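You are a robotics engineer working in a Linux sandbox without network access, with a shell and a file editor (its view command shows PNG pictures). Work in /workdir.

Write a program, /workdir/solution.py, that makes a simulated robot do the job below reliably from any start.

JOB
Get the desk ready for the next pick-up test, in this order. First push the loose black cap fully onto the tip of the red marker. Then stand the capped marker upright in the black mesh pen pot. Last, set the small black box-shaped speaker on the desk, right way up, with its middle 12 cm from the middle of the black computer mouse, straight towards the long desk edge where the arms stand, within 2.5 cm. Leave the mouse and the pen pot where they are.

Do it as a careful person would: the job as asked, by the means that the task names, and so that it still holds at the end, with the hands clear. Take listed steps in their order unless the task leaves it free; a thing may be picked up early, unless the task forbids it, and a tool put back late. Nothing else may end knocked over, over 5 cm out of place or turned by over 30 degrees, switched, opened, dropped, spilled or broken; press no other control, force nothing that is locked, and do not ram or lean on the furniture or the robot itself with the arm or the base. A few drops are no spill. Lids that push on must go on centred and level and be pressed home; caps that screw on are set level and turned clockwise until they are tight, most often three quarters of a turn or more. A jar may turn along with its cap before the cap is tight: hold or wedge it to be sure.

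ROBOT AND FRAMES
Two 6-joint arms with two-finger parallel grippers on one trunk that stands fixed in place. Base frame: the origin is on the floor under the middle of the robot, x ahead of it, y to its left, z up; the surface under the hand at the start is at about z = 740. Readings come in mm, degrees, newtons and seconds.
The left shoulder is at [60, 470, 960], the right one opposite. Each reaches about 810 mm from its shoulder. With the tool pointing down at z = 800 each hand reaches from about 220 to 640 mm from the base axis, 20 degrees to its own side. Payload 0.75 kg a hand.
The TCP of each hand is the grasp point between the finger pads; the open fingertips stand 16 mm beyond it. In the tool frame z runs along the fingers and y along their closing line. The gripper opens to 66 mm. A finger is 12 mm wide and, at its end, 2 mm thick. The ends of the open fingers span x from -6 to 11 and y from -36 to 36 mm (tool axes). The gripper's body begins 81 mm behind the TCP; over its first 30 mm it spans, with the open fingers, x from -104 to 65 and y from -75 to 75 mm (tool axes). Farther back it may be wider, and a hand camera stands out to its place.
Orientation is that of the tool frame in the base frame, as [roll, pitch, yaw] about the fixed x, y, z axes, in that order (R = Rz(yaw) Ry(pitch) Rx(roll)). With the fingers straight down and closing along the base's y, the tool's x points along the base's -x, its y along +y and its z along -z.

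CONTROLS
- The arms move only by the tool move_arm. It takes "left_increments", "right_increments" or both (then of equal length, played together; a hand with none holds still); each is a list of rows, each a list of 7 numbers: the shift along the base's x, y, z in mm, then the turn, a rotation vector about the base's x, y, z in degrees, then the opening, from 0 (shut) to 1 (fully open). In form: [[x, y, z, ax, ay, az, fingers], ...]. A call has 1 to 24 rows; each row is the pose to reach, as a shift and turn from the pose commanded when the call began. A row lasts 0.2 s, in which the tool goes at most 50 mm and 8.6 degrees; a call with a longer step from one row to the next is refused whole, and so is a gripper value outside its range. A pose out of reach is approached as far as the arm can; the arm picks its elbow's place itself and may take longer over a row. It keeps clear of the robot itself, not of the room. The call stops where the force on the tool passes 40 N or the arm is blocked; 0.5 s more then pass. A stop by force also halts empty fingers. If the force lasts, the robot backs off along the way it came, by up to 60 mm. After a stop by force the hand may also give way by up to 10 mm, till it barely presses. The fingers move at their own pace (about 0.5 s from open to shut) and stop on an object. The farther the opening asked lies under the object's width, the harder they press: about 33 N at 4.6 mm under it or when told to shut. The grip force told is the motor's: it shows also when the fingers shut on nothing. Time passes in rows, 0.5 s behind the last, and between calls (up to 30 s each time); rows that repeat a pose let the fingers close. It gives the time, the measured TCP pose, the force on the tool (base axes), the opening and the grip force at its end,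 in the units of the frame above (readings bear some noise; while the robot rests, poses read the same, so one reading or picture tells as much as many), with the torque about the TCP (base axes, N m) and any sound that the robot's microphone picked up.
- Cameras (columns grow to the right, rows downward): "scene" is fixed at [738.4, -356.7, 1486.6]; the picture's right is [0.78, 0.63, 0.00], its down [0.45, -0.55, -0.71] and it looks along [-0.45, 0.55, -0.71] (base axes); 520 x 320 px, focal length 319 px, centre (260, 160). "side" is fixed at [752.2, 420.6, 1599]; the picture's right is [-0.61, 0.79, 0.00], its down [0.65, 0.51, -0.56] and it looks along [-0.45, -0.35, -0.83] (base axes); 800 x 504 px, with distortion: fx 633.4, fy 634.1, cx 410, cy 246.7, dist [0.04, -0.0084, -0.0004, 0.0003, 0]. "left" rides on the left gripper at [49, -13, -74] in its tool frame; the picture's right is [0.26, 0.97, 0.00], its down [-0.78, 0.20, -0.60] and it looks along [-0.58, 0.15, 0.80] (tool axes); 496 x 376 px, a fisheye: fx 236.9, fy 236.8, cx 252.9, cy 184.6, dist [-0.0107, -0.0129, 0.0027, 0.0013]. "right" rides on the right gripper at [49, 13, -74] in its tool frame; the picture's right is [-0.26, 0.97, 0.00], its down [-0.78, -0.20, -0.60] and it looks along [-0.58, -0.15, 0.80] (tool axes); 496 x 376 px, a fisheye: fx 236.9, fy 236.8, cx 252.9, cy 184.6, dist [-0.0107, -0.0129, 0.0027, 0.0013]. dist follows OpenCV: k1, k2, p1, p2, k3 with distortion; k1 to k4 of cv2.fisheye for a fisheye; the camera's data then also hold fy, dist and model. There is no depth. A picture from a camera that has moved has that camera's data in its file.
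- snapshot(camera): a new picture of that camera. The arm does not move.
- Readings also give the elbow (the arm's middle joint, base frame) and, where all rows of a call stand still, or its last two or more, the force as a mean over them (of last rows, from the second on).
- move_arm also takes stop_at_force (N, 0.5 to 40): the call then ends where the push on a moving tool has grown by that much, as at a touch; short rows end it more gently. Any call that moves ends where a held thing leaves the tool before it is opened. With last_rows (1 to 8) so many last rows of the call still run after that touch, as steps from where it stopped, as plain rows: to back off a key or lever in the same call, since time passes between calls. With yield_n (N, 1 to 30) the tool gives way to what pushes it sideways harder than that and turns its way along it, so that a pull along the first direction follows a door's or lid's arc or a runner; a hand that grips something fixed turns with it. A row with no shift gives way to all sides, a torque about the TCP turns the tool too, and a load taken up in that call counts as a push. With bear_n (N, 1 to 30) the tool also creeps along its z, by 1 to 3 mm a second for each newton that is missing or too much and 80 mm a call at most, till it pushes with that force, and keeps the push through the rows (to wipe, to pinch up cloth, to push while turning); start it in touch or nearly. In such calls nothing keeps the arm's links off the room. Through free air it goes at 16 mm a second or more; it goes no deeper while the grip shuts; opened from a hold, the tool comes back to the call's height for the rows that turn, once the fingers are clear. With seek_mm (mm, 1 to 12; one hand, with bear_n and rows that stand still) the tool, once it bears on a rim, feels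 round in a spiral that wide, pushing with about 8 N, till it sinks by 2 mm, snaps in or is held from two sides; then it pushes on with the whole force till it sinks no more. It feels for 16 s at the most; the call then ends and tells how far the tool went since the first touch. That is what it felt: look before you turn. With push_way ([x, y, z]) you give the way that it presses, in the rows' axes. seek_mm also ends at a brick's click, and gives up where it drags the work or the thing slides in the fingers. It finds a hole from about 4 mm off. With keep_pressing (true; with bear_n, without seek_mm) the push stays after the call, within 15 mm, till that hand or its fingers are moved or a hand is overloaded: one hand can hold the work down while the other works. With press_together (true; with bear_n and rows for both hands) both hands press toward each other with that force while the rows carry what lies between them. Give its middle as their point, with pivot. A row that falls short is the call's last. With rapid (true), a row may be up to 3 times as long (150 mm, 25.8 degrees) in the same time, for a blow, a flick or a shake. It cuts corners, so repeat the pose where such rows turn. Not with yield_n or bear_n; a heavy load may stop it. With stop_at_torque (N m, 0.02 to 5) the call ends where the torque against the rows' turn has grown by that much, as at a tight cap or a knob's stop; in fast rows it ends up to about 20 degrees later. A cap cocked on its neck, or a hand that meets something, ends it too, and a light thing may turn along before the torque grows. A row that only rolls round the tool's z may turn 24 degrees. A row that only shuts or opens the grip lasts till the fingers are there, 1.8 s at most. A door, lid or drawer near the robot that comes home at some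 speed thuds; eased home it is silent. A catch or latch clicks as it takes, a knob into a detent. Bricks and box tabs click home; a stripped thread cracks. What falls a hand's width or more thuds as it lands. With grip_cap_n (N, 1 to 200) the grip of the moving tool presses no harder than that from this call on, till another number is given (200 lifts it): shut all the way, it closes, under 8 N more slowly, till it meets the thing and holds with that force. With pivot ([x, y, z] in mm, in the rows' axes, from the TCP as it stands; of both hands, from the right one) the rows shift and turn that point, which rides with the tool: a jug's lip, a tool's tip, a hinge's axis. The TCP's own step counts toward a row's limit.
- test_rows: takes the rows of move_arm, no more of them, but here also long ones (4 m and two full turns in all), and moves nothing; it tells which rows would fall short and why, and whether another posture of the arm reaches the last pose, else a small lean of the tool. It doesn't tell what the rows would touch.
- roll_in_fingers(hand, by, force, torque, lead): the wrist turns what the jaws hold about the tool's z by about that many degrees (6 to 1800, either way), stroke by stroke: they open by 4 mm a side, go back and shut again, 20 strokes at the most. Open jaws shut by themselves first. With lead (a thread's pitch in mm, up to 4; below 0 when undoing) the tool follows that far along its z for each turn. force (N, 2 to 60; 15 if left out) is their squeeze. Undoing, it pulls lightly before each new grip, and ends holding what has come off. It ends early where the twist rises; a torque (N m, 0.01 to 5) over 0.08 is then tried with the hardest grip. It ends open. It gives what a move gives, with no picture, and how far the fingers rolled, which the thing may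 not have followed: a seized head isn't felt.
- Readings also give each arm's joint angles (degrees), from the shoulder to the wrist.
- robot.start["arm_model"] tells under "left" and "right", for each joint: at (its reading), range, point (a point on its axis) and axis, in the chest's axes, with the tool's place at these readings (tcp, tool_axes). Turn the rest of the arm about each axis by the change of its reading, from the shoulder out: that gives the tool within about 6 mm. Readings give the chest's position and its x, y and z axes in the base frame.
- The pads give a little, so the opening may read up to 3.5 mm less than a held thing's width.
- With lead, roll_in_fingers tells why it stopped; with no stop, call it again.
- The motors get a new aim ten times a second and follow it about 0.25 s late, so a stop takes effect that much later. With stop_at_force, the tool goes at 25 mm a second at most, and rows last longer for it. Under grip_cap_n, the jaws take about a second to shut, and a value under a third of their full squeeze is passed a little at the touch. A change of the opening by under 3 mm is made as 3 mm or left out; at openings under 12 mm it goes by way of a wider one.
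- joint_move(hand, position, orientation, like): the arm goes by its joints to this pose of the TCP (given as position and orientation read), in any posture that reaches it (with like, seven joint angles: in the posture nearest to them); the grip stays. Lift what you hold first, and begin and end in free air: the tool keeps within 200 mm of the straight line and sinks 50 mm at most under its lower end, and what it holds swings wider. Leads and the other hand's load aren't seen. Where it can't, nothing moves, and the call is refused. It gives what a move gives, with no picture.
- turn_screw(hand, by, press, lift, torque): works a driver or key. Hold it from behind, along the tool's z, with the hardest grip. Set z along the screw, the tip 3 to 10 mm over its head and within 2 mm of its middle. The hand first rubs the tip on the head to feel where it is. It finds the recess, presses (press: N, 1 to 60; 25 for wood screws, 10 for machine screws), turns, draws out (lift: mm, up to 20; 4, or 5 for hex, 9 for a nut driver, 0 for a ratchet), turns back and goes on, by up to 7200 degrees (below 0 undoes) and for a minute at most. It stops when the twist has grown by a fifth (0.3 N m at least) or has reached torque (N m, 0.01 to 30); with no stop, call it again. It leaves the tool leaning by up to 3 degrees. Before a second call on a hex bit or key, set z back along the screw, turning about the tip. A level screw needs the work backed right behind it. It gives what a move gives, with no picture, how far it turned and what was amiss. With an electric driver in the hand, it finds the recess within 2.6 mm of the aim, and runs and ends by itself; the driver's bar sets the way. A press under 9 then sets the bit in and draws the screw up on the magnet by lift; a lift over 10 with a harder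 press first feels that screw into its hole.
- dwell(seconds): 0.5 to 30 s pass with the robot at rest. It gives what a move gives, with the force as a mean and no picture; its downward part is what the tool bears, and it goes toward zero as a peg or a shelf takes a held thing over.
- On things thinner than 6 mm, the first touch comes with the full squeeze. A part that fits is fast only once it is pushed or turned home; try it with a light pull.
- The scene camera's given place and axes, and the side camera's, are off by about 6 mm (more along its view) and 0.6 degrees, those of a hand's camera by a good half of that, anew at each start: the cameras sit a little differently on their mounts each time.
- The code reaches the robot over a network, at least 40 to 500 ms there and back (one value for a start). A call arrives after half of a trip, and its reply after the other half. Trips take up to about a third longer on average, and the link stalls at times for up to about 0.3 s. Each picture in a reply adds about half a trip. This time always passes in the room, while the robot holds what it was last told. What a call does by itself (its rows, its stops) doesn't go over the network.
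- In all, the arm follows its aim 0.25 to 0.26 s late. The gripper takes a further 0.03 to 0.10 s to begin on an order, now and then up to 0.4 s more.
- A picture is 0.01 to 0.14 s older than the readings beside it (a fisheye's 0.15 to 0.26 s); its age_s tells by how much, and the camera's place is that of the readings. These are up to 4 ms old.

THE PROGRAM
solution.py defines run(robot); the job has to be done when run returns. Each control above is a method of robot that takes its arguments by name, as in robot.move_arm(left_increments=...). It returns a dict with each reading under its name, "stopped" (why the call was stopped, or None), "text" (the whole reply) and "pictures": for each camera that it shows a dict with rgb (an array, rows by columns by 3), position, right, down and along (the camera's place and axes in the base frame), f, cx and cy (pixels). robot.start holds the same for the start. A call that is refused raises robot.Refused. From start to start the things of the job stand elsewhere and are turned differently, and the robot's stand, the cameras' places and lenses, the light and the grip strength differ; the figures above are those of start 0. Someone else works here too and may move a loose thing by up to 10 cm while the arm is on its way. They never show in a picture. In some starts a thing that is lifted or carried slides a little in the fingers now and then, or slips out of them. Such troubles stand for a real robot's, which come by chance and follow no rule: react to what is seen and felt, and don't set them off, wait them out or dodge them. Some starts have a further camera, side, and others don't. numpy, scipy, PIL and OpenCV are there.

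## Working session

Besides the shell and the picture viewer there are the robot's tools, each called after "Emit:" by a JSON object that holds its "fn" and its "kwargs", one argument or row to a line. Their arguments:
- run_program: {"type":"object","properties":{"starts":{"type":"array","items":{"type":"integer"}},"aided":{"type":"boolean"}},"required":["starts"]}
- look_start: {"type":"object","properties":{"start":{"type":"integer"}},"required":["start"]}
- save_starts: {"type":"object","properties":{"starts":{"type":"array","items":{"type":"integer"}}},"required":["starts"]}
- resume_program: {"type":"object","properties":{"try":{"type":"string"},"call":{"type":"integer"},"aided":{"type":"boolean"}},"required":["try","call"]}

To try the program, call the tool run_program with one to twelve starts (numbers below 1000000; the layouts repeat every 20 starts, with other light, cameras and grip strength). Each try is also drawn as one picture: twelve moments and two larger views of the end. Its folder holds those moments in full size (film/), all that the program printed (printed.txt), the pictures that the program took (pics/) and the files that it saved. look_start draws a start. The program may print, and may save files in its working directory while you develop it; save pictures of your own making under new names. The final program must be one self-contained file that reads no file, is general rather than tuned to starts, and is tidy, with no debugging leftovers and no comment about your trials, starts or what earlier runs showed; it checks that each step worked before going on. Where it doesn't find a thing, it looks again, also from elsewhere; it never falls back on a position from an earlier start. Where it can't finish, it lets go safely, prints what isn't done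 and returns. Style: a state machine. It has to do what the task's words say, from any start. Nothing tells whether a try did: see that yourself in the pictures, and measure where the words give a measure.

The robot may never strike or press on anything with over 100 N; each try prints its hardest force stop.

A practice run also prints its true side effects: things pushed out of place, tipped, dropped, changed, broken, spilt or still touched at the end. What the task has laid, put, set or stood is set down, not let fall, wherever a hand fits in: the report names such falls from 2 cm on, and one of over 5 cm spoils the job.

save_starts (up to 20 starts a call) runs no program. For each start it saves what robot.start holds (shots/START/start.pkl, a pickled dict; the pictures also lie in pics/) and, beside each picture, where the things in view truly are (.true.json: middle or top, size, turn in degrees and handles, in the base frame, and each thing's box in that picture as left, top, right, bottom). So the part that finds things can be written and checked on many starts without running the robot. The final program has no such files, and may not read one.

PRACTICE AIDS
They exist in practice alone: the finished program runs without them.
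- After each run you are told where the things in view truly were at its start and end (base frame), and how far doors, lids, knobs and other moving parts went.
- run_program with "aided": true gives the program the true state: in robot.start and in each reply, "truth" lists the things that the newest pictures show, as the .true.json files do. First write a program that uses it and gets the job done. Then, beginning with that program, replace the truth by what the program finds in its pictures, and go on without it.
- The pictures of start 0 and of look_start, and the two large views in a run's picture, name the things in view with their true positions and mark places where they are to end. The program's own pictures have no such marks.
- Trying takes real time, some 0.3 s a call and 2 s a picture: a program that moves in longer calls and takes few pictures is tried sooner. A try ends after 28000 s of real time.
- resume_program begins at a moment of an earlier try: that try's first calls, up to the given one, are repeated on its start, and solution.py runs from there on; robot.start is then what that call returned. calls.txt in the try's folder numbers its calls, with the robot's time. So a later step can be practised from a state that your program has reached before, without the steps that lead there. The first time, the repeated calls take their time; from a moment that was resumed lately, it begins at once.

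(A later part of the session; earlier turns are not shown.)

```bash
cd /workdir && cat src/f_plan.py src/e_eyes.py
```

```text
# ---------------------------------------------------------------- planning

DOWN = frame(X, -Y)     # the tool's axes with the fingers straight down


@dataclass(frozen=True)
class Grips:
    """The ways to take a thing off the desk."""
    height: float       # of the point between the pads
    clear: float        # height of the fingertips
    opening: float      # of the fingers on their way down
    places: tuple       # of that point, along the thing's heading
    headings: tuple     # of the tool's x, from the thing's heading
    pitches: tuple      # the most welcome one first
    rolls: tuple = (0,)
    twists: tuple = (0,)
    offset: float = 0   # of the point between the pads from their middle line, along the tool's x


ROLLS = (0, -6, 6, -12, 12)
SQUARE = (0, 90, 180, 270)
ALL_ROUND = tuple(range(0, 360, 10))
GRIPS = {MARKER: Grips(6, 0.5, 30, (8,), (0,), (28, 21), ROLLS),
         CAP: Grips(37, 27, 40, (0,), ALL_ROUND, (-35, -28, -42), offset=-2),
         FALLEN_CAP: Grips(6.5, 0.5, 30, (-12,), (0,), (34, 26), ROLLS),
         CAPPED: Grips(6, 0.5, 30, (55,), (180,), (34, 26), ROLLS),
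         SPEAKER: Grips(10, 1.5, 66, (0,), SQUARE, (-10, 5, -24, 20, -35, -43), (0, -7, 7), (0, -15, 15)),
         OVERTURNED: Grips(10, 1.5, 66, (0,), SQUARE, (-48,), (0, -7, 7), (0, -15, 15)),
         ON_SIDE: Grips(17.5, 9.5, 66, (0,), (90,), (42,)),
         ON_END: Grips(23, 15, 66, (0,), (90,), (42,))}


def grip_sets(shape):
    """The grips on a shape, in sets that each hold it in the same way."""
    sets = [GRIPS[shape]]
    if sets[0].headings == SQUARE:
        sets = [replace(sets[0], headings=(0, 180), opening=54), replace(sets[0], headings=(90, 270))]
    return [replace(grips, pitches=(pitch,)) for grips in sets for pitch in grips.pitches]


def any_grips(shape):
    """All ways to take a thing that is only to be put elsewhere."""
    if shape is CAP:
        return GRIPS[CAP]
    if shape.name == 'speaker':
        headings = (90, 270) if shape in (ON_SIDE, ON_END) else SQUARE
        return replace(GRIPS[SPEAKER], height=GRIPS[shape].height, clear=GRIPS[shape].clear, headings=headings)
    places = {MARKER: (0, 22, -22, -46), CAPPED: (0, 26, -26, 52, -52), FALLEN_CAP: (0, 14, -14)}[shape]
    return replace(GRIPS[shape], opening=25, places=places, headings=(0, 180), pitches=(0, 15, -15, 30, -30, -42),
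                   rolls=ROLLS + (-20, 20))


@dataclass
class Pose:
    """A pose of the tool, what it costs, and how the thing sits in the fingers there."""
    cost: float = np.inf
    position: np.ndarray = None
    axes: np.ndarray = None
    held: Held = None

    def back(self, distance):
        return self.position - distance * self.axes[:, 2]


def cheapest(arm, positions, axes, costs, ways, things, opening):
    """The index and the cost of the best of many poses, each with the shifts from which it is approached."""
    joints = arm.solve(positions + ways, axes)
    costs = costs + arm.strain(joints).max(0)
    best = 0, np.inf
    for few in np.array_split(np.argsort(costs), len(costs) // 40 + 1):
        if costs[few[0]] >= best[1]:
            break
        gaps = gap_to_room(arm.spheres(joints[:, few], opening, False), things).min(0)
        totals = costs[few] + crowding(gaps) + (np.maximum(14 - gaps, 0) / 2) ** 2
        best = min(best, (few[np.argmin(totals)], totals.min()), key=lambda pair: pair[1])
    return best


def unlike(axes, like):
    """What it costs to turn away from axes that were chosen before, if any."""
    return 0 if like is None else (norm(turn_vector(axes @ like.T)) / 12) ** 2


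def grasp_poses(thing, grips):
    """Positions, axes and costs of all grips on a thing, and how each holds it."""
    place, heading, pitch, roll, twist = grid(grips.places, grips.headings, grips.pitches, grips.rolls, grips.twists).T
    level = about(Z, heading) @ DOWN @ about(Y, pitch)
    ahead, along = -level[:, 2, 0], -level[:, 2, 2]
    depth = FINGERTIP + (5 * abs(ahead) + grips.clear - grips.height) / along
    pads, points = PAD + grips.offset * X + depth[:, None] * Z, place[:, None] * X + grips.height * Z
    axes = about(Z, thing.heading + heading + twist) @ about(X, roll) @ DOWN @ about(Y, pitch)
    raised = np.radians(abs(roll))[:, None] * (thing.shape.size[1] / 2 + 3) * Z
    positions = thing.base + points @ about(Z, thing.heading).T + raised - apply(axes, pads)
    costs = (roll / 8) ** 2 + (twist / 13) ** 2 + (place / 60) ** 2 + abs(pitch - GRIPS[thing.shape].pitches[0]) / 25
    if thing.shape is SPEAKER:
        costs += heading % 180 / 90
    rest = about(Z, heading * (thing.shape.period == 0)) @ thing.shape.axes     # a round thing faces the hand
    return positions, axes, costs, inverse(level) @ rest, pads + apply(inverse(level), thing.shape.origin - points)


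def plan_grasp(arm, thing, grips, others, like=None):
    """The best grip on a thing."""
    positions, axes, costs, held_axes, held_origins = grasp_poses(thing, grips)
    ways = -np.array([0, 40, 100])[:, None, None] * axes[..., 2]
    best, cost = cheapest(arm, positions, axes, costs + unlike(axes, like), ways, others, grips.opening)
    return Pose(cost, positions[best], axes[best], Held(thing.shape, held_axes[best], held_origins[best]))


def plan_set_down(arm, held, spots, headings, others, costs=0):
    """The best way to set a held thing down, of the given spots and headings."""
    positions, axes = held.tool_pose(*held.shape.pose(np.insert(spots, 2, DESK, axis=-1), headings))
    ways = np.stack([0 * positions, 0 * positions + 30 * Z, -60 * axes[..., 2]])
    best, cost = cheapest(arm, positions, axes, costs, ways, others, GRIPS[held.shape].opening)
    return Pose(cost, positions[best], axes[best], held)


def plan_levelling(arm, axes, origin, others):
    """The pose that puts a held thing into a pose on the desk, as nearly level as the hand can hold it."""
    held, parts = arm.held, np.linspace(1, 0, 5)
    tools = turn(parts[:, None] * turn_vector(held.tool_pose(axes, origin)[1] @ arm.axes.T)) @ arm.axes
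    positions = origin - tools @ held.origin
    best, cost = cheapest(arm, positions, tools, 40 * (1 - parts), np.zeros((1, 1, 3)), others, arm.opening)
    return Pose(cost, positions[best], tools[best], held)


def plan_delivery(arm, held, spot, others):
    return plan_set_down(arm, held, np.tile(spot, (len(ALL_ROUND), 1)), np.array(ALL_ROUND), others)


def bare_spots(shape, aside, others, eyes):
    """Places and headings for a thing, at these distances to the left, and what their lack of room costs."""
    options = grid(np.arange(290, 520, 30), aside, np.arange(0, 360, 20))
    bases, headings = np.insert(options[:, :2], 2, DESK, axis=1), options[:, 2]
    ends = bases + np.array([-0.5, 0, 0.5])[:, None, None] * shape.size[0] * about(Z, headings)[..., 0]
    room = np.min([eyes.room_at(ends) - 15] + [thing.distance(ends) - 0.7 * thing.shape.size[2] for thing in others],
                  axis=(0, 1))
    return bases, headings, 2 * crowding(0.4 * room)


def plan_waiting(arm, ahead, others, eyes):
    """Where a hand may keep its load just over the desk, out of the other hand's way and about so far ahead."""
    bases, headings, costs = bare_spots(arm.held.shape, arm.side * np.arange(230, 360, 30), others, eyes)
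    return plan_set_down(arm, arm.held, bases[:, :2], headings, others, costs + abs(bases[:, 0] - ahead) / 100)


def plan_relay(arm, held, takers, others, eyes):
    """The best way to set a held thing on bare desk, where one of the takers has a good grip on it."""
    shape = held.shape
    bases, headings, costs = bare_spots(shape, np.arange(-210, 211, 30), others, eyes)
    grips = replace(GRIPS[shape], rolls=(0,), twists=(0,), pitches=GRIPS[shape].pitches[:2])
    positions, axes, grip_costs, _, _ = grasp_poses(Thing(shape, np.zeros(3), 0), grips)
    rests = about(Z, headings)[:, None]
    taking = np.min([taker.strain(taker.solve(bases[:, None] + apply(rests, positions), rests @ axes)) + grip_costs
                     for taker in takers], axis=(0, 2))
    costs += norm(bases - arm.position) / 300
    setting = arm.strain(arm.solve(*held.tool_pose(*shape.pose(bases, headings))))
    few = np.argsort(costs + setting + 2 * taking)[:80]
    taking = [min(plan_grasp(taker, Thing(shape, bases[k], headings[k]), grips, others).cost for taker in takers)
              for k in few]
    return plan_set_down(arm, held, bases[few, :2], headings[few], others, costs[few] + 2 * np.array(taking))


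def plan_standing(arm, held, pot, others, like=None):
    """The best way to stand the capped marker in the pot, leaning a little towards the wall near its foot."""
    heading, lean = grid(ALL_ROUND, [-7, 7]).T
    axes = about(Z, heading) @ about(Y, lean) @ frame(Z, Y)
    feet = pot.base + 13 * unit(axes[..., 0] * [1, 1, 0]) + 4 * Z
    positions, tools = held.tool_pose(axes, feet + MARKER_LENGTH * axes[..., 0])
    ways = np.array([0, 60, 115])[:, None, None] * Z
    towards_hand = dot(axes[..., :2, 0], tools[..., :2, 2]) < 0
    best, cost = cheapest(arm, positions, tools, 0.5 * towards_hand + unlike(tools, like), ways, others, 40)
    return Pose(cost, positions[best], tools[best], held)


def with_cap_on(cap):
    """How the capped marker sits in the fingers that hold its cap."""
    return Held(CAPPED, cap.axes * [-1, -1, 1], cap.origin - CAP_DEPTH * cap.axes[:, 0])


def tipped_up(held):
    """How a speaker that is not upright sits in the same fingers, after a quarter turn towards upright."""
    x, y, z = held.axes.T
    if held.shape is OVERTURNED:
        shape, side = (ON_END, x) if abs(x[2]) > abs(y[2]) else (ON_SIDE, y)
        axes = frame(np.cross(side, z) * np.sign(side[2]), z)
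    else:
        along = x if held.shape is ON_SIDE else z
        shape, axes = SPEAKER, frame(along, np.cross(along, y))
    return Held(shape, axes, held.origin + (held.shape.size[2] * z - shape.size[2] * axes[:, 2]) / 2)


def plan_meeting(holder, capper, things, eyes, random):
    """The meeting poses in which the hands are at ease, and both cameras see the parts against bare desk."""
    arms = holder, capper, capper, capper
    middle = np.array([370, 0, DESK + 190, 0, 20, 180, 0])
    widths = np.array([70, 90, 50, 90, 25, 110, 12])
    options, costs = np.empty((0, 8)), np.empty(0)
    for count, narrowing in ((9000, 0), (1500, 0.2), (800, 0.08)):
        if narrowing:
            trials = options[np.argsort(costs)[random.integers(0, 10, count)]]
            trials[:, :7] += narrowing * widths * random.normal(size=(count, 7))
        else:
            trials = np.c_[middle + widths * random.normal(size=(count, 7)), random.choice([-1, 1], count)]
        poses = meeting_poses(holder, capper, trials)
        joints = [arm.solve(*pose) for arm, pose in zip(arms, poses)]
        cost = ((trials[:, 6] / 14) ** 2 + abs(trials[:, 2] - DESK) / 100 + (np.minimum(trials[:, 4], 0) / 8) ** 2
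                + sum(Arm.strain(q) + np.maximum(Arm.STRETCHED + 8 - q[:, 2], 0) / 2 for q in joints[:3])
                + 0.1 * Arm.strain(joints[3]))
        few = np.argsort(cost)[:160]
        spheres = [arm.spheres(q[few]) for arm, q in zip(arms, joints)]
        gaps = [np.minimum(gap_to_room(each, things), each[0][..., 2].min(-1) - DESK) for each in spheres]
        cost = (cost[few] + crowding(gap_between(*[(c[:, r > 7.5], r[r > 7.5]) for c, r in spheres[:2]]))
                + crowding(gaps[0] / 2) + crowding(np.min([gaps[1], gaps[2], gaps[3] + 10], axis=0) / 2))
        for position, axes in poses[:2]:
            eye = position[few] + apply(axes[few], HAND_CAMERA)
            ray = unit(trials[few, :3] - eye)
            behind = eye + ray * ((DESK + np.c_[[0, 40, 80]] - eye[:, 2]) / np.minimum(ray[:, 2], -0.01))[..., None]
            room = np.min([eyes.room_at(behind[0]), *[thing.distance(behind).min(0) for thing in things]], axis=0)
            cost += 7 * np.clip(1 - room / 80, 0, 1) ** 2
        options, costs = np.vstack([options, trials[few]]), np.append(costs, cost)
    return [Pose(costs.min(), *pose) for pose in meeting_poses(holder, capper, options[np.argmin(costs)])]


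def meeting_poses(holder, capper, values):
    """Tool poses of the marker's hand, and of the cap's hand with the cap home, just before the tip and well off it.

    The values are the tip's place; the marker's bearing, slope and roll; and the roll between the hands,
    as its excess over a quarter turn and its sense.
    """
    bearing, slope, roll, excess, sense = np.moveaxis(values[..., 3:], -1, 0)
    marker = about(Z, bearing) @ about(Y, -slope) @ about(X, roll)
    cap = marker @ about(X, sense * (90 + excess)) * [-1, -1, 1]
    return [holder.held.tool_pose(marker, values[..., :3])] + [
        capper.held.tool_pose(cap, values[..., :3] + gap * marker[..., 0]) for gap in (-CAP_DEPTH, FIRST_GAP, 80)]


# ---------------------------------------------------------------- looking

class Eyes:
    """Finds things with all cameras, and keeps a map of where the desk is bare."""
    CELL = 10
    CELLS = grid(np.arange(150, 900, CELL), np.arange(-700, 800, CELL), [DESK]).reshape(75, 150, 3)

    def __init__(self, body):
        self.body = body
        self.hands = {arm.name: arm for arm in body.arms}
        self.cameras = [name for name in ('scene', 'side', 'left', 'right') if name in body.robot.start['pictures']]
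        self.errors = {name: np.zeros(6) for name in self.cameras if name not in self.hands}
        self.bare = np.zeros(self.CELLS.shape[:2], bool)
        self.free = np.zeros(self.bare.shape)
        self.views, self.found, self.light = {}, {}, None       # of the last survey

    def calibrate(self, arm, picture):
        """Find where the hand's camera truly sits, from its view of the open fingers."""
        sight = Sight(View(picture, *arm.carried(*arm.camera)), finger_outline,
                      lambda v: (np.broadcast_to(arm.axes, v.shape + (3,)), arm.position - v @ arm.axes.T))
        doubt = np.zeros(3), 12 * np.eye(3)
        mount, _ = fit([sight], *doubt, search([sight], *doubt), (3, 2, 1, 1))
        if sight.score(mount) > 0.3:
            arm.camera = arm.camera[0], arm.camera[1] + mount

    def view(self, camera, picture=None, loaded=True, masked=None):
        """A camera's view, with the arms masked out, and what they hold too if `loaded`."""
        picture = picture or self.body.robot.snapshot(camera=camera)['pictures'][camera]
        own = self.hands.get(camera)
        if own:
            view = View(picture, *own.carried(*own.camera), own.position, own.skew, 3.0)
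        else:
            axes, eye = camera_pose(picture)
            view = View(picture, axes, eye + self.errors[camera][:3], skew=self.errors[camera][3:])
        for arm in masked or self.body.arms:
            centres, radii = arm.spheres(loaded=loaded)
            view.hide(centres, radii + (0.5 if arm is own else 8))
        return view

    @staticmethod
    def sightings(view, shapes):
        """All places where the shapes fit one view, but for those on a thing found before."""
        taken = np.zeros_like(view.open)
        found = []
        for name in dict.fromkeys(shape.name for shape in shapes):
            seen = []
            for thing in best_first(thing for shape in shapes if shape.name == name
                                    for thing in find(view, shape) if thing.score > shape.least):
                pixels = view.project(placed(view, thing.shape.outline, *view.unskew(*thing.pose(), thing.skew))[0])
                if view.read(taken, (pixels + pixels.mean(0)) / 2).mean() < 0.6 or thing.shape.colour == RED:
                    seen.append((thing, pixels))
            if seen:
                cv2.fillConvexPoly(taken, cv2.convexHull(seen[0][1].round().astype(np.int32)), 1)
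            found += [thing for thing, _ in seen]
        return found

    def survey(self, shapes, pictures=None):
        """The things that the cameras agree on, by name, each with the sum of its sightings' scores."""
        views = self.views = {camera: self.view(camera, pictures and pictures[camera]) for camera in self.cameras}
        found = {camera: self.sightings(view, shapes) for camera, view in views.items()}
        groups = {}
        for camera, things in found.items():
            for thing in things:
                group = {other: next((t for t in found[other] if t.near(thing, 45 + 10 * views[other].doubt, 25)), None)
                         for other in found}
                group = {other: t for other, t in {**group, camera: thing}.items() if t}
                score = sum(t.score - 0.6 * t.shape.least for t in group.values())
                if score > groups.get(thing.shape.name, (0.4 * thing.shape.least + 0.17,))[0]:
                    groups[thing.shape.name] = score, group
        self.found = self.adjust(views, groups) if groups else {}
        self.map_desk()
        return {name: thing if thing.shape.front is None else self.facing(thing) for name, thing in self.found.items()}

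    def facing(self, thing):
        """The speaker or a fallen cap, turned to face the way that its shiny cone or its red end is seen to."""
        shape, votes = thing.shape, 0
        patch = grid(*[np.linspace(-0.27, 0.27, 9)] * 3) * (1 - abs(shape.front))
        for view in self.views.values():
            seen = refine(view, thing, 8)
            axes, base = view.unskew(about(Z, seen.heading), seen.base, seen.skew)
            for way in (1, -1):
                points = base + ((patch + (way * shape.front + Z) / 2) * shape.size) @ axes.T
                pixels = view.project(points)
                if (seen.score > 0.5 and way * unit(view.eye - points[0]) @ axes @ shape.front > 0.3
                        and view.read(view.open, pixels).min() > 0.9):
                    mark = (view.read(view.maps[RED], pixels).mean() / 0.15 if shape is FALLEN_CAP
                            else view.read(view.light, pixels).std() / 0.065)
                    votes += way * min(mark - 1, 1)
        if votes >= 0:
            return thing
        opposite = {SPEAKER: OVERTURNED, OVERTURNED: SPEAKER}.get(shape, shape)
        return replace(thing, shape=opposite, heading=thing.heading + 180)

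    def adjust(self, views, groups):
        """Place the things, and correct the cameras, so that all lines of sight meet."""
        cameras = list(views)
        middles = np.array([[0, 0, min(next(iter(group.values())).shape.size[2] / 2, 30)]
                            for _, group in groups.values()])
        rays = [(row, cameras.index(camera), views[camera].unskew(np.eye(3), thing.base + middles[row], thing.skew)[1])
                for row, (_, group) in enumerate(groups.values()) for camera, thing in group.items()]
        doubts = np.array([[6.0] * 3 + [3.0] * 3 if camera in self.hands else [7.0] * 3 + [0.55] * 3
                           for camera in cameras])
        known = np.array([self.errors.get(camera, np.zeros(6)) for camera in cameras])

        def split(values):
            return values[:doubts.size].reshape(-1, 6), np.insert(values[doubts.size:].reshape(-1, 2), 2, DESK, axis=1)

        def residuals(values):
            errors, bases = split(values)
            misses = []
            for row, index, seen in rays:
                view = views[cameras[index]]
                point = view.unskew(np.eye(3), bases[row] + middles[row] - errors[index, :3],
                                    view.skew + errors[index, 3:])[1]
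                miss = np.cross(unit(seen - view.eye), point - view.eye) / 1.5
                misses.append(miss / (1 + dot(miss, miss) / 9) ** 0.35)
            return np.append((known + errors) / doubts, misses)

        first = [np.median([thing.xy for thing in group.values()], axis=0) for _, group in groups.values()]
        errors, bases = split(least_squares(residuals, np.append(0 * doubts, first), max_nfev=40).x)
        for camera, error in zip(cameras, errors):
            if camera in self.errors and len(groups) > 2:
                self.errors[camera] = self.errors[camera] + error
        things = {}
        for base, (name, (score, group)) in zip(bases, groups.items()):
            camera = max(group, key=lambda c: group[c].score + (c in self.errors))
            heading = group[camera].heading + (views[camera].skew + errors[cameras.index(camera), 3:]
                                               - group[camera].skew)[2]
            things[name] = Thing(group[camera].shape, base, heading, score)
        return things

    def map_desk(self):
        """Note for each cell of the desk how far the nearest dark or unseen one is; small things do not count."""
        seen, self.light = np.zeros((2, *self.bare.shape), bool)
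        for view in self.views.values():
            if not view.fisheye:
                pixels = view.project(view.unskew(np.eye(3), self.CELLS, view.skew)[1])
                dark = cv2.dilate(view.maps[BLACK], np.ones((3, 3))) >= 0.45
                seen |= view.read(view.open, pixels) > 0.9
                self.light |= view.read(view.open * ~dark, pixels) > 0.9
        self.bare = self.light | (self.bare & ~seen)
        for name in {'marker', 'cap', 'speaker'} & set(self.found):
            self.bare |= self.found[name].distance(self.CELLS) < self.found[name].shape.size[2] + 10
        self.free = self.CELL * cv2.distanceTransform(np.uint8(np.pad(self.bare, 1)), cv2.DIST_L2, 3)[1:-1, 1:-1]

    def gone(self, thing):
        """Whether the last survey has shown bare desk where a large dark thing was."""
        return self.light[norm(self.CELLS[..., :2] - thing.xy) < 22].mean() > 0.8

    def room_at(self, points):
        """How far the desk is bare around points."""
        return View.read(self.free, (points[..., 1::-1] - self.CELLS[0, 0, 1::-1]) / self.CELL)

    def red_in(self, pot):
        """Whether the last survey's pictures show red within the pot."""
        inside = pot.base + np.vstack([disc_z(0, POT_RADIUS), disc_z(POT_HEIGHT, POT_RADIUS)])
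        areas = []
        for view in self.views.values():
            pixels = view.project(view.unskew(np.eye(3), inside, view.skew)[1])
            mask = cv2.fillConvexPoly(np.zeros_like(view.open), cv2.convexHull(pixels.round().astype(np.int32)), 1)
            areas.append((mask * view.maps[RED]).sum() * (norm(pot.base - view.eye) / view.focal[0]) ** 2)
        return max(areas) > 60

    def in_fingers(self, arm, held, guesses):
        """Score and values of a thing's fit between the fingers, for each guess of its drop and their doubt."""
        sight = Sight(self.view(arm.name, loaded=False), held.shape.outline, lambda v: arm.carried(*held.moved(v)))
        priors = [(np.array([0, 0, -drop, 0, 0]), np.diag(doubt ** 2)) for drop, doubt in guesses]
        fits = [fit([sight], *prior, search([sight], *prior), (2.5, 2, 1.5, 1))[0] for prior in priors]
        return [(sight.score(values), values) for values in fits]

    def check_hold(self, arm):
        """See how a held thing sits in the fingers, where it may have slid."""
        firm, slid = self.in_fingers(arm, arm.held, [(0, Held.DOUBT), (0, Held.DOUBT * [2, 1.5, 3, 4, 2])])
        score, values = slid if slid[0] > firm[0] + 0.08 else firm
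        if score > 0.25:
            arm.held = Held(arm.held.shape, *arm.held.moved(values))

    def left_behind(self, arm, held, rise):
        """Whether a thing has stayed on the desk, while the hand that let go of it has risen."""
        risen, stayed = self.in_fingers(arm, held, [(drop, np.array([4, 4, 1.2, 3, 3])) for drop in (0, rise)])
        return stayed[0] > risen[0]

    def close_look(self, arm, thing, within):
        """The thing as the hand's camera showed it in the last survey, from near by, or None."""
        seen, name = refine(self.views[arm.name], thing, within), thing.shape.name
        confirmed = name in self.found and self.found[name].near(seen, 25, 25)
        if seen.score < (0.2 if name == 'pot' else 0.27 if confirmed else 0.5):
            return None
        arm.skew = seen.skew
        return seen
```

```bash
cd /workdir && cat src/d_arm.py
```

```text
# ---------------------------------------------------------------- arms

FULL_OPENING = 66.0
PLATFORM_EDGE, PLATFORM_TOP = 190.0, 860.0
PAD = np.array([2.5, 0, 0])     # middle line of the finger pads, in the tool's axes
FINGERTIP = 16.4
HAND_CAMERA = np.array([49.0, 0, -74])
FIRST_GAP = 30.0                # between the tip and the cap where the hands meet


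def finger_spheres():
    """Spheres (x, y, z, radius) that fill one finger; y counts from its pad."""
    spheres = []
    for z in (14, 9, 3, -4, -12, -21, -31, -42, -54, -66):
        low, high = -2.3 - 0.3 * (17 - z), 7.4 + 0.2 * (17 - z)
        thickness = min(1.5 + (0.42 if z > -25 else 0.66) * (17 - z), 44)
        radius = np.clip(thickness / 2, 2.5, 12)
        for x in np.linspace(low + radius, high - radius, 3 if z > 0 else 2):
            spheres += [(x, y, z, radius) for y in {radius, max(radius, thickness - radius)}]
    return np.array(spheres)


FINGER_SPHERES = finger_spheres()
HAND_SPHERES = np.array(
    [(x, y, -95, 22) for x in (-5, 15) for y in (-56, -28, 0, 28, 56)]
    + [(-80, 0, -108, 30), (-42, 0, -120, 20), (52, -14, -82, 19), (52, 14, -82, 19), (45, 0, -108, 22),
       (0, 0, -135, 36), (0, 0, -170, 38), (0, 0, -205, 40)], float)


class Trouble(Exception):
    """A step did not go as planned; the desk has to be looked at again."""


@dataclass(eq=False)
class Held:
    """A thing in the fingers: the axes and origin of its outline, in the tool's axes."""
    shape: Shape
    axes: np.ndarray
    origin: np.ndarray
    DOUBT = np.array([4, 0.6, 2.5, 5, 0.8])    # of the values that `moved` takes

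    def moved(self, values):
        """Axes and origin after a shift (3 values) and a turn (2) between the pads, which close along y."""
        ways = self.axes.T if abs(self.axes[1, 1]) > 0.5 else self.axes.T[[1, 0, 2]]
        twist, pads = turn(values[..., 3:5] @ ways[1:]), PAD + 10 * Z
        return twist @ self.axes, pads + apply(twist, self.origin - pads) + values[..., :3] @ ways

    def tool_pose(self, axes, origin):
        """Where the tool is when the thing has a pose."""
        axes = axes @ self.axes.T
        return origin - axes @ self.origin, axes

    def fit_for_capping(self):
        """Whether the marker or the cap still points out of the fingers, and is held at a good place."""
        behind = (self.origin - PAD - 12 * Z) @ self.axes[:, 0]
        least, most = (CAP_DEPTH + 6, 75) if self.shape is MARKER else (18, CAP_LENGTH - 3)
        return least < behind < most and self.axes[2, 0] > 0.2

    def spheres(self):
        if self.shape.name == 'speaker':
            centres, radius = grid([-0.5, 0.5], [-0.5, 0.5], [0, 1]) * np.subtract(self.shape.size, 20) + 10 * Z, 12
        else:
            front = CAP_LENGTH - CAP_DEPTH if self.shape is CAPPED else 0
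            back = CAP_LENGTH if self.shape.name == 'cap' else MARKER_LENGTH
            centres, radius = grid(np.linspace(front - 5, 5 - back, int(back / 8)), [0], [0]), 7
        return np.insert(centres @ self.axes.T + self.origin, 3, radius, axis=1)


class Arm:
    """One arm: its kinematics, its latest readings and what it was last told."""
    SLACK = np.array([0.15, 1.0, 0.42, 0.15, 0.18, 0.1])    # what friction holds back of each joint's command
    STIFFNESS = np.array([175, 180, 380, 68, 110, 30])      # N m per radian
    LIGHT = [0, 3, 4, 5]    # the joints of least friction
    ELBOW_OFFSET = 11.3
    STRETCHED = 64      # elbow reading under which the arm is nearly straight

    def __init__(self, name, start):
        model = start['arm_model'][name]
        points = np.array(model['point'])
        self.name, self.side = name, 1 if name == 'left' else -1
        self.shoulder = points[1] + start['chest position'][2] * Z
        self.upper, self.fore = norm(points[3] - points[1]), norm(points[5] - points[3])
        self.hand = norm(np.array(model['tcp']) - points[5])
        self.grip, self.held = 1.0, None
        self.skew = np.zeros(3)     # from the hand's axes as read to the true ones
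        self.read(start)
        self.restart()
        axes, eye = camera_pose(start['pictures'][name])
        self.camera = self.axes.T @ axes, (eye - self.position) @ self.axes     # in the tool's axes

    def read(self, reply):
        self.position = np.array(reply[self.name + '_position'], float)
        self.axes = Rotation.from_euler('xyz', reply[self.name + '_orientation'], degrees=True).as_matrix()
        self.opening, self.force = reply[self.name + '_opening'], reply[self.name + '_wrist_force']
        self.joints = self.solve(self.position, self.axes)

    def restart(self):
        """Take the measured pose as the commanded one."""
        self.command, self.sag, self.slack = self.joints, np.zeros(6), np.zeros(6)

    def links(self, joints):
        """Elbow, wrist, TCP and tool axes."""
        q = np.moveaxis(joints, -1, 0)
        swing = about(Z, q[0])
        forearm = swing @ about(Y, q[1] + q[2])
        axes = forearm @ about(Z, q[3]) @ about(Y, q[4]) @ about(Z, q[5])
        elbow = self.shoulder + self.upper * (swing @ about(Y, q[1] + self.ELBOW_OFFSET))[..., 2]
        wrist = elbow + self.fore * forearm[..., 2]
        return elbow, wrist, wrist + self.hand * axes[..., 2], axes

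    def solve(self, position, axes):
        """Joint angles for tool poses; out of reach, the elbow comes out straight."""
        x, y, z = np.moveaxis(position - self.hand * axes[..., 2] - self.shoulder, -1, 0)
        bend = np.arccos(np.clip((x * x + y * y + z * z - self.upper ** 2 - self.fore ** 2)
                                 / (2 * self.upper * self.fore), -1, 1))
        lean = np.arctan2(np.hypot(x, y), z) - np.arctan2(self.fore * np.sin(bend),
                                                          self.upper + self.fore * np.cos(bend))
        swing, lean, bend = np.degrees([np.arctan2(y, x), lean, bend])
        m = inverse(about(Z, swing) @ about(Y, lean + bend)) @ axes
        wrist = np.degrees([np.arctan2(m[..., 1, 2], m[..., 0, 2]), np.arccos(np.clip(m[..., 2, 2], -1, 1)),
                            np.arctan2(m[..., 2, 1], -m[..., 2, 0])])
        return np.stack([swing, lean - self.ELBOW_OFFSET, bend + self.ELBOW_OFFSET, *wrist], -1)

    @staticmethod
    def strain(joints):
        """How awkward postures are: under 1 is easy, infinite is not to be taken."""
        q = np.moveaxis(joints, -1, 0)
        cost = ((np.maximum(70 - q[2], 0) / 15) ** 2 + (np.maximum(q[2] - 130, 0) / 12) ** 2
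                + (q[3] / 120) ** 4 + ((q[4] - 70) / 45) ** 4 + (q[5] / 155) ** 6)
        allowed = ((q[1] > -90) & (q[1] < 68) & (q[2] > 30) & (q[2] < 160) & (abs(q[3]) < 160)
                   & (q[4] > 14) & (q[4] < 121) & (abs(q[5]) < 166))
        return np.where(allowed, cost, np.inf)

    def eased(self, path):
        """The path, stepped wherever the shoulder and elbow of a stretched arm would turn against each other.

        Their friction would then read as a force that stops the arm; the one that raises the hand goes first.
        """
        points, nudge = [], np.array([0, 0.05, 0.05, 0, 0, 0])
        for start, end in zip([self.joints, *path], path):
            change = end - start
            if change[1] * change[2] >= 0 or min(start[2], end[2]) > self.STRETCHED:
                points.append(end)
                continue
            stairs = np.linspace(start, end, int(abs(change[2]) / 4) + 2)
            for a, b in zip(stairs, stairs[1:]):
                top = np.where(nudge, np.minimum(a, b), (a + b) / 2)
                points += [a - nudge, top - 2 * nudge, top - nudge, b]
        return points

    def jacobian(self, point):
        """Shift of a point that rides with the tool (mm), and turn (degrees), per degree of each joint."""
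        _, _, positions, axes = self.links(self.joints + 0.01 * np.vstack([np.zeros(6), np.eye(6)]))
        points = positions + apply(axes, (point - positions[0]) @ axes[0])
        return np.hstack([points[1:] - points[0], turn_vector(axes[1:] @ axes[0].T)]).T / 0.01

    def solve_lightly(self, position, axes, lever):
        """Joint angles that take a point of the tool where it is in a near pose, by the light joints alone."""
        weights, joints = np.repeat([1, 0.25], 3), self.joints.copy()
        slopes = self.jacobian(self.position + self.axes @ lever)[:, self.LIGHT] * weights[:, None]
        for _ in range(3):
            _, _, now, now_axes = self.links(joints)
            error = np.append(position - now + (axes - now_axes) @ lever, turn_vector(axes @ now_axes.T))
            joints[self.LIGHT] += np.linalg.lstsq(slopes, error * weights, rcond=0.003)[0]
        return joints

    def lean_for(self, force, point):
        """How far the joints must be told beyond where they are, to push with a force at a point."""
        torques = np.degrees(self.jacobian(point)[:3]).T @ force / 1000
        return np.degrees(torques / self.STIFFNESS)

    def spheres(self, joints=None, opening=None, loaded=True):
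        """Centres and radii of spheres that fill the fingers, the hand, the arm and what it holds."""
        elbow, wrist, position, axes = self.links(self.joints if joints is None else joints)
        finger = FINGER_SPHERES + [0, (self.opening if opening is None else opening) / 2, 0, 0]
        load = [self.held.spheres()] if self.held and loaded else []
        local = np.vstack([finger, finger * [1, -1, 1, 1], *load, HAND_SPHERES])
        steps = np.linspace(0, 1, 7)[1:, None]
        centres = [local[:, :3] @ inverse(axes) + position[..., None, :],
                   wrist[..., None, :] + steps * (elbow - wrist)[..., None, :],
                   elbow[..., None, :] + steps * (self.shoulder - elbow)[..., None, :]]
        return np.concatenate(centres, -2), np.append(local[:, 3], np.full(12, 42))

    def as_read(self, axes):
        """The axes to be read when the hand truly has the given ones."""
        return turn(-self.skew) @ axes

    def lookout(self, ahead, aside):
        """A pose from which the hand's camera looks down on a point of the desk, `aside` to its own side."""
        target = np.array([ahead, self.side * aside, self.shoulder[2]])
        outward = unit(target - self.shoulder)
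        return target - 200 * outward + (DESK + 260 - target[2]) * Z, frame(-outward, np.cross(Z, outward))

    def carried(self, axes, origin):
        """A pose in the tool's axes, in the base frame as read."""
        return self.axes @ axes, self.position + apply(self.axes, origin)


def gap_between(first, second):
    """The least gap between two sets of spheres; of the many small ones, every third is taken."""
    (a, a_radii), (b, b_radii) = [(centres[..., keep, :], radii[keep]) for centres, radii in (first, second)
                                  for keep in [(radii > 15) | (np.arange(len(radii)) % 3 == 0)]]
    return (norm(a[..., :, None, :] - b[..., None, :, :]) - a_radii[:, None] - b_radii).min((-1, -2))


def gap_to_room(spheres, things):
    """The least gap from spheres to the things and the robot's platform, and from the large ones to the desk."""
    centres, radii = spheres
    platform = np.maximum(centres[..., 0] - PLATFORM_EDGE, centres[..., 2] - PLATFORM_TOP)
    gaps = [platform[..., :-6] - radii[:-6], (centres[..., 2] - DESK - radii)[..., radii > 15]]
    gaps += [thing.distance(centres) - radii for thing in things]
    return np.min([gap.min(-1) for gap in gaps], axis=0)


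def crowding(gap):
    """What a gap to the surroundings costs."""
    return np.where(gap > 3, (np.maximum(24 - gap, 0) / 8) ** 2, np.inf)


class Body:
    """Moves the arms, making up for their joints' friction and sag."""
    FIRM_PUSH = 18      # an upward force that the joints' friction does not explain

    def __init__(self, robot):
        self.robot = robot
        self.arms = [Arm(name, robot.start) for name in ('left', 'right')]
        self.heard, self.moves = '', 0

    def other(self, arm):
        return self.arms[arm is self.arms[0]]

    def send(self, rows, ends=None):
        """One call, with the joint commands it ends at; raises Trouble where it is stopped or a held thing is gone."""
        arguments = {arm.name + '_increments': np.asarray(table, float).tolist() for arm, table in rows.items()}
        reply = self.robot.move_arm(**arguments)
        self.moves += 1
        self.heard += str(reply.get('heard') or '')
        trouble = reply['stopped']
        for arm in self.arms:
            arm.read(reply)
            arm.command = (ends or {}).get(arm, arm.command)
            if arm in rows and reply['stopped']:
                arm.restart()
            elif any(key.startswith(f'{arm.name} hand out of reach') for key in reply):
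                arm.command = arm.joints + arm.sag + arm.slack      # the robot has cut the command short
            if arm.held and arm.opening < 0.45 * arm.held.shape.size[1]:
                trouble = f'the {arm.held.shape.name} has slipped out of the {arm.name} hand'
                arm.held = None
        if trouble:
            raise Trouble(trouble)

    def command(self, targets):
        """Send joint commands, one list for each arm and all equally long, in rows short enough."""
        tables = {arm: np.vstack([arm.command, joints]) for arm, joints in targets.items()}
        cuts = 1
        for arm, table in tables.items():
            _, _, positions, axes = arm.links(table)
            cuts = np.maximum(cuts, np.ceil(np.maximum(norm(np.diff(positions, axis=0)) / 44,
                                                       norm(turn_vector(axes[1:] @ inverse(axes[:-1]))) / 7.8)))
        tables = {arm: np.vstack([np.linspace(a, b, int(cut) + 1)[1:] for a, b, cut in zip(table, table[1:], cuts)])
                  for arm, table in tables.items()}
        for first in range(0, int(cuts.sum()), 24):
            rows, ends = {}, {}
            for arm, table in tables.items():
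                _, _, positions, axes = arm.links(np.vstack([arm.command, table[first:first + 24]]))
                rows[arm] = np.insert(np.hstack([positions[1:] - positions[0], turn_vector(axes[1:] @ axes[0].T)]),
                                      6, arm.grip, axis=1)
                ends[arm] = table[first:first + 24][-1]
            self.send(rows, ends)

    def follow(self, arm, path, free=True):
        """Take the joints along a path; in free air, learn from where they end how the arm sags."""
        start, slacks = arm.joints, [arm.slack]
        path = np.vstack([*arm.eased(path), path[-1]])
        for step in np.diff(np.vstack([start, path]), axis=0):
            slacks.append(np.where(abs(step) > 0.02, np.sign(step) * arm.SLACK, slacks[-1]))
        self.command({arm: path + arm.sag + slacks[1:]})
        lag = arm.command - arm.joints
        arm.slack = np.where(abs(arm.joints - start) > 0.12, slacks[-1], np.clip(lag - arm.sag, -arm.SLACK, arm.SLACK))
        if free and arm.force[2] > self.FIRM_PUSH:
            raise Trouble(f'something is under the {arm.name} hand')
        if free:
            arm.sag = lag - arm.slack

    def glide(self, arm, position, axes, step=25, free=True):
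        """Move the tool in a straight line."""
        twist = turn_vector(axes @ arm.axes.T)
        count = int(max(norm(position - arm.position) / step, norm(twist) / 6)) + 1
        parts = np.linspace(0, 1, count + 1)[1:, None]
        path = arm.solve(arm.position + parts * (position - arm.position), turn(parts * twist) @ arm.axes)
        if abs(np.diff(np.vstack([arm.joints, path]), axis=0)).max() > 60:
            raise Trouble(f'the {arm.name} wrist cannot follow a straight move')
        self.follow(arm, path, free)

    def settle(self, arm, position, axes, within, lever=np.zeros(3)):
        """Correct what is left, at a point of the tool, with the joints of least friction if they will do."""
        weights = np.array([1, 1, 1, 0.8, 0.8, 0.8])
        for _ in range(4):
            point = arm.position + arm.axes @ lever
            error = np.append(position + axes @ lever - point, turn_vector(axes @ arm.axes.T))
            if norm(error[:3]) < within and norm(error[3:]) < max(within, 1):
                return
            slopes = arm.jacobian(point)
            for used in ([0, 3, 4, 5], [0, 2, 3, 4, 5], [0, 1, 2, 3, 4, 5]):
                step = np.zeros(6)
                step[used] = np.linalg.lstsq(slopes[:, used] * weights[:, None], error * weights, rcond=None)[0]
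                rest = error - slopes @ step
                if norm(rest[:3]) < 0.6 * within and norm(rest[3:]) < 0.7:
                    break
            if norm(error[:3]) > 30 or abs(step).max() > 15:
                raise Trouble(f'the {arm.name} hand does not get to its place')
            self.follow(arm, [arm.joints + step])

    def reach(self, arm, position, axes, within=1.3, step=25, lever=np.zeros(3)):
        self.glide(arm, position, axes, step)
        self.settle(arm, position, axes, within, lever)

    def travel(self, arm, position, axes, things):
        """Go by the joints to a pose, lifting the hand on the way as far as the things need it."""
        goal = arm.solve(position, axes)
        other = self.other(arm).spheres()
        best = None
        for lift, fold in sorted(grid((0, 4, 8, 13, 20, 32, 45), (0, -12, 15, -25, 30)), key=norm):
            raised = np.array([0, -lift, fold, 0, 0, 0])
            corners = [arm.joints, arm.joints + raised, goal + raised, goal] if raised.any() else [arm.joints, goal]
            if fold and not all(45 < corner[2] < 150 for corner in corners[1:3]):
                continue
            path = np.vstack([np.linspace(a, b, int(np.max(abs(b - a) / [3, 3, 4, 6, 6, 7])) + 2)[1:]
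                              for a, b in zip(corners, corners[1:])])
            spheres = arm.spheres(np.vstack([arm.joints, path]), max(arm.opening, arm.grip * FULL_OPENING))
            gaps = np.min([gap_to_room(spheres, things), gap_between(spheres, other),
                           (spheres[0][..., 2] - spheres[1] - DESK).min(-1)], axis=0)
            steps = np.arange(len(gaps))
            needed = np.minimum(35, np.minimum(gaps[0] + 3 * steps, gaps[-1] + 3 * steps[::-1]) - 4)
            spare = (gaps - needed).min()
            if best is None or spare > best[0]:
                best = spare, path
            if spare >= 0:
                break
        if best[0] < -22:
            raise Trouble(f'there is no free way for the {arm.name} hand')
        self.follow(arm, best[1])

    def touch_down(self, arm, position, axes):
        """Lower the tool lightly past a pose till the desk bears it; gives the height at which it does.

        Well above the pose, only a large lag or force counts as a touch: a small one may be the joints' friction.
        """
        for depth in np.arange(position[2] - arm.position[2] + 5, 19, 4):
            before = arm.position[2]
            self.glide(arm, position - depth * Z, axes, step=6, free=False)
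            above, stalled = arm.position[2] - position[2], before - arm.position[2] < 1.5 or depth > 9
            felt = above < 9 and (arm.force[2] > 6.5 or depth > 5)
            lag = np.clip(6 - depth / 2, 3, 6) if felt else 14
            if stalled and (above + depth > lag or arm.force[2] > self.FIRM_PUSH):
                return arm.position[2]
        raise Trouble(f'the {arm.name} hand has not met the desk')

    def rest(self):
        """Let the joints stop creeping, and read them anew."""
        self.send({arm: [[0, 0, 0, 0, 0, 0, arm.grip]] for arm in self.arms})

    def open(self, arm, opening):
        arm.grip, arm.held = min(opening / FULL_OPENING, 1.0), None
        self.send({arm: [[0, 0, 0, 0, 0, 0, arm.grip]] * 2})

    def shut(self, arm):
        arm.grip = 0.0
        self.send({arm: np.zeros((6, 7))})
```

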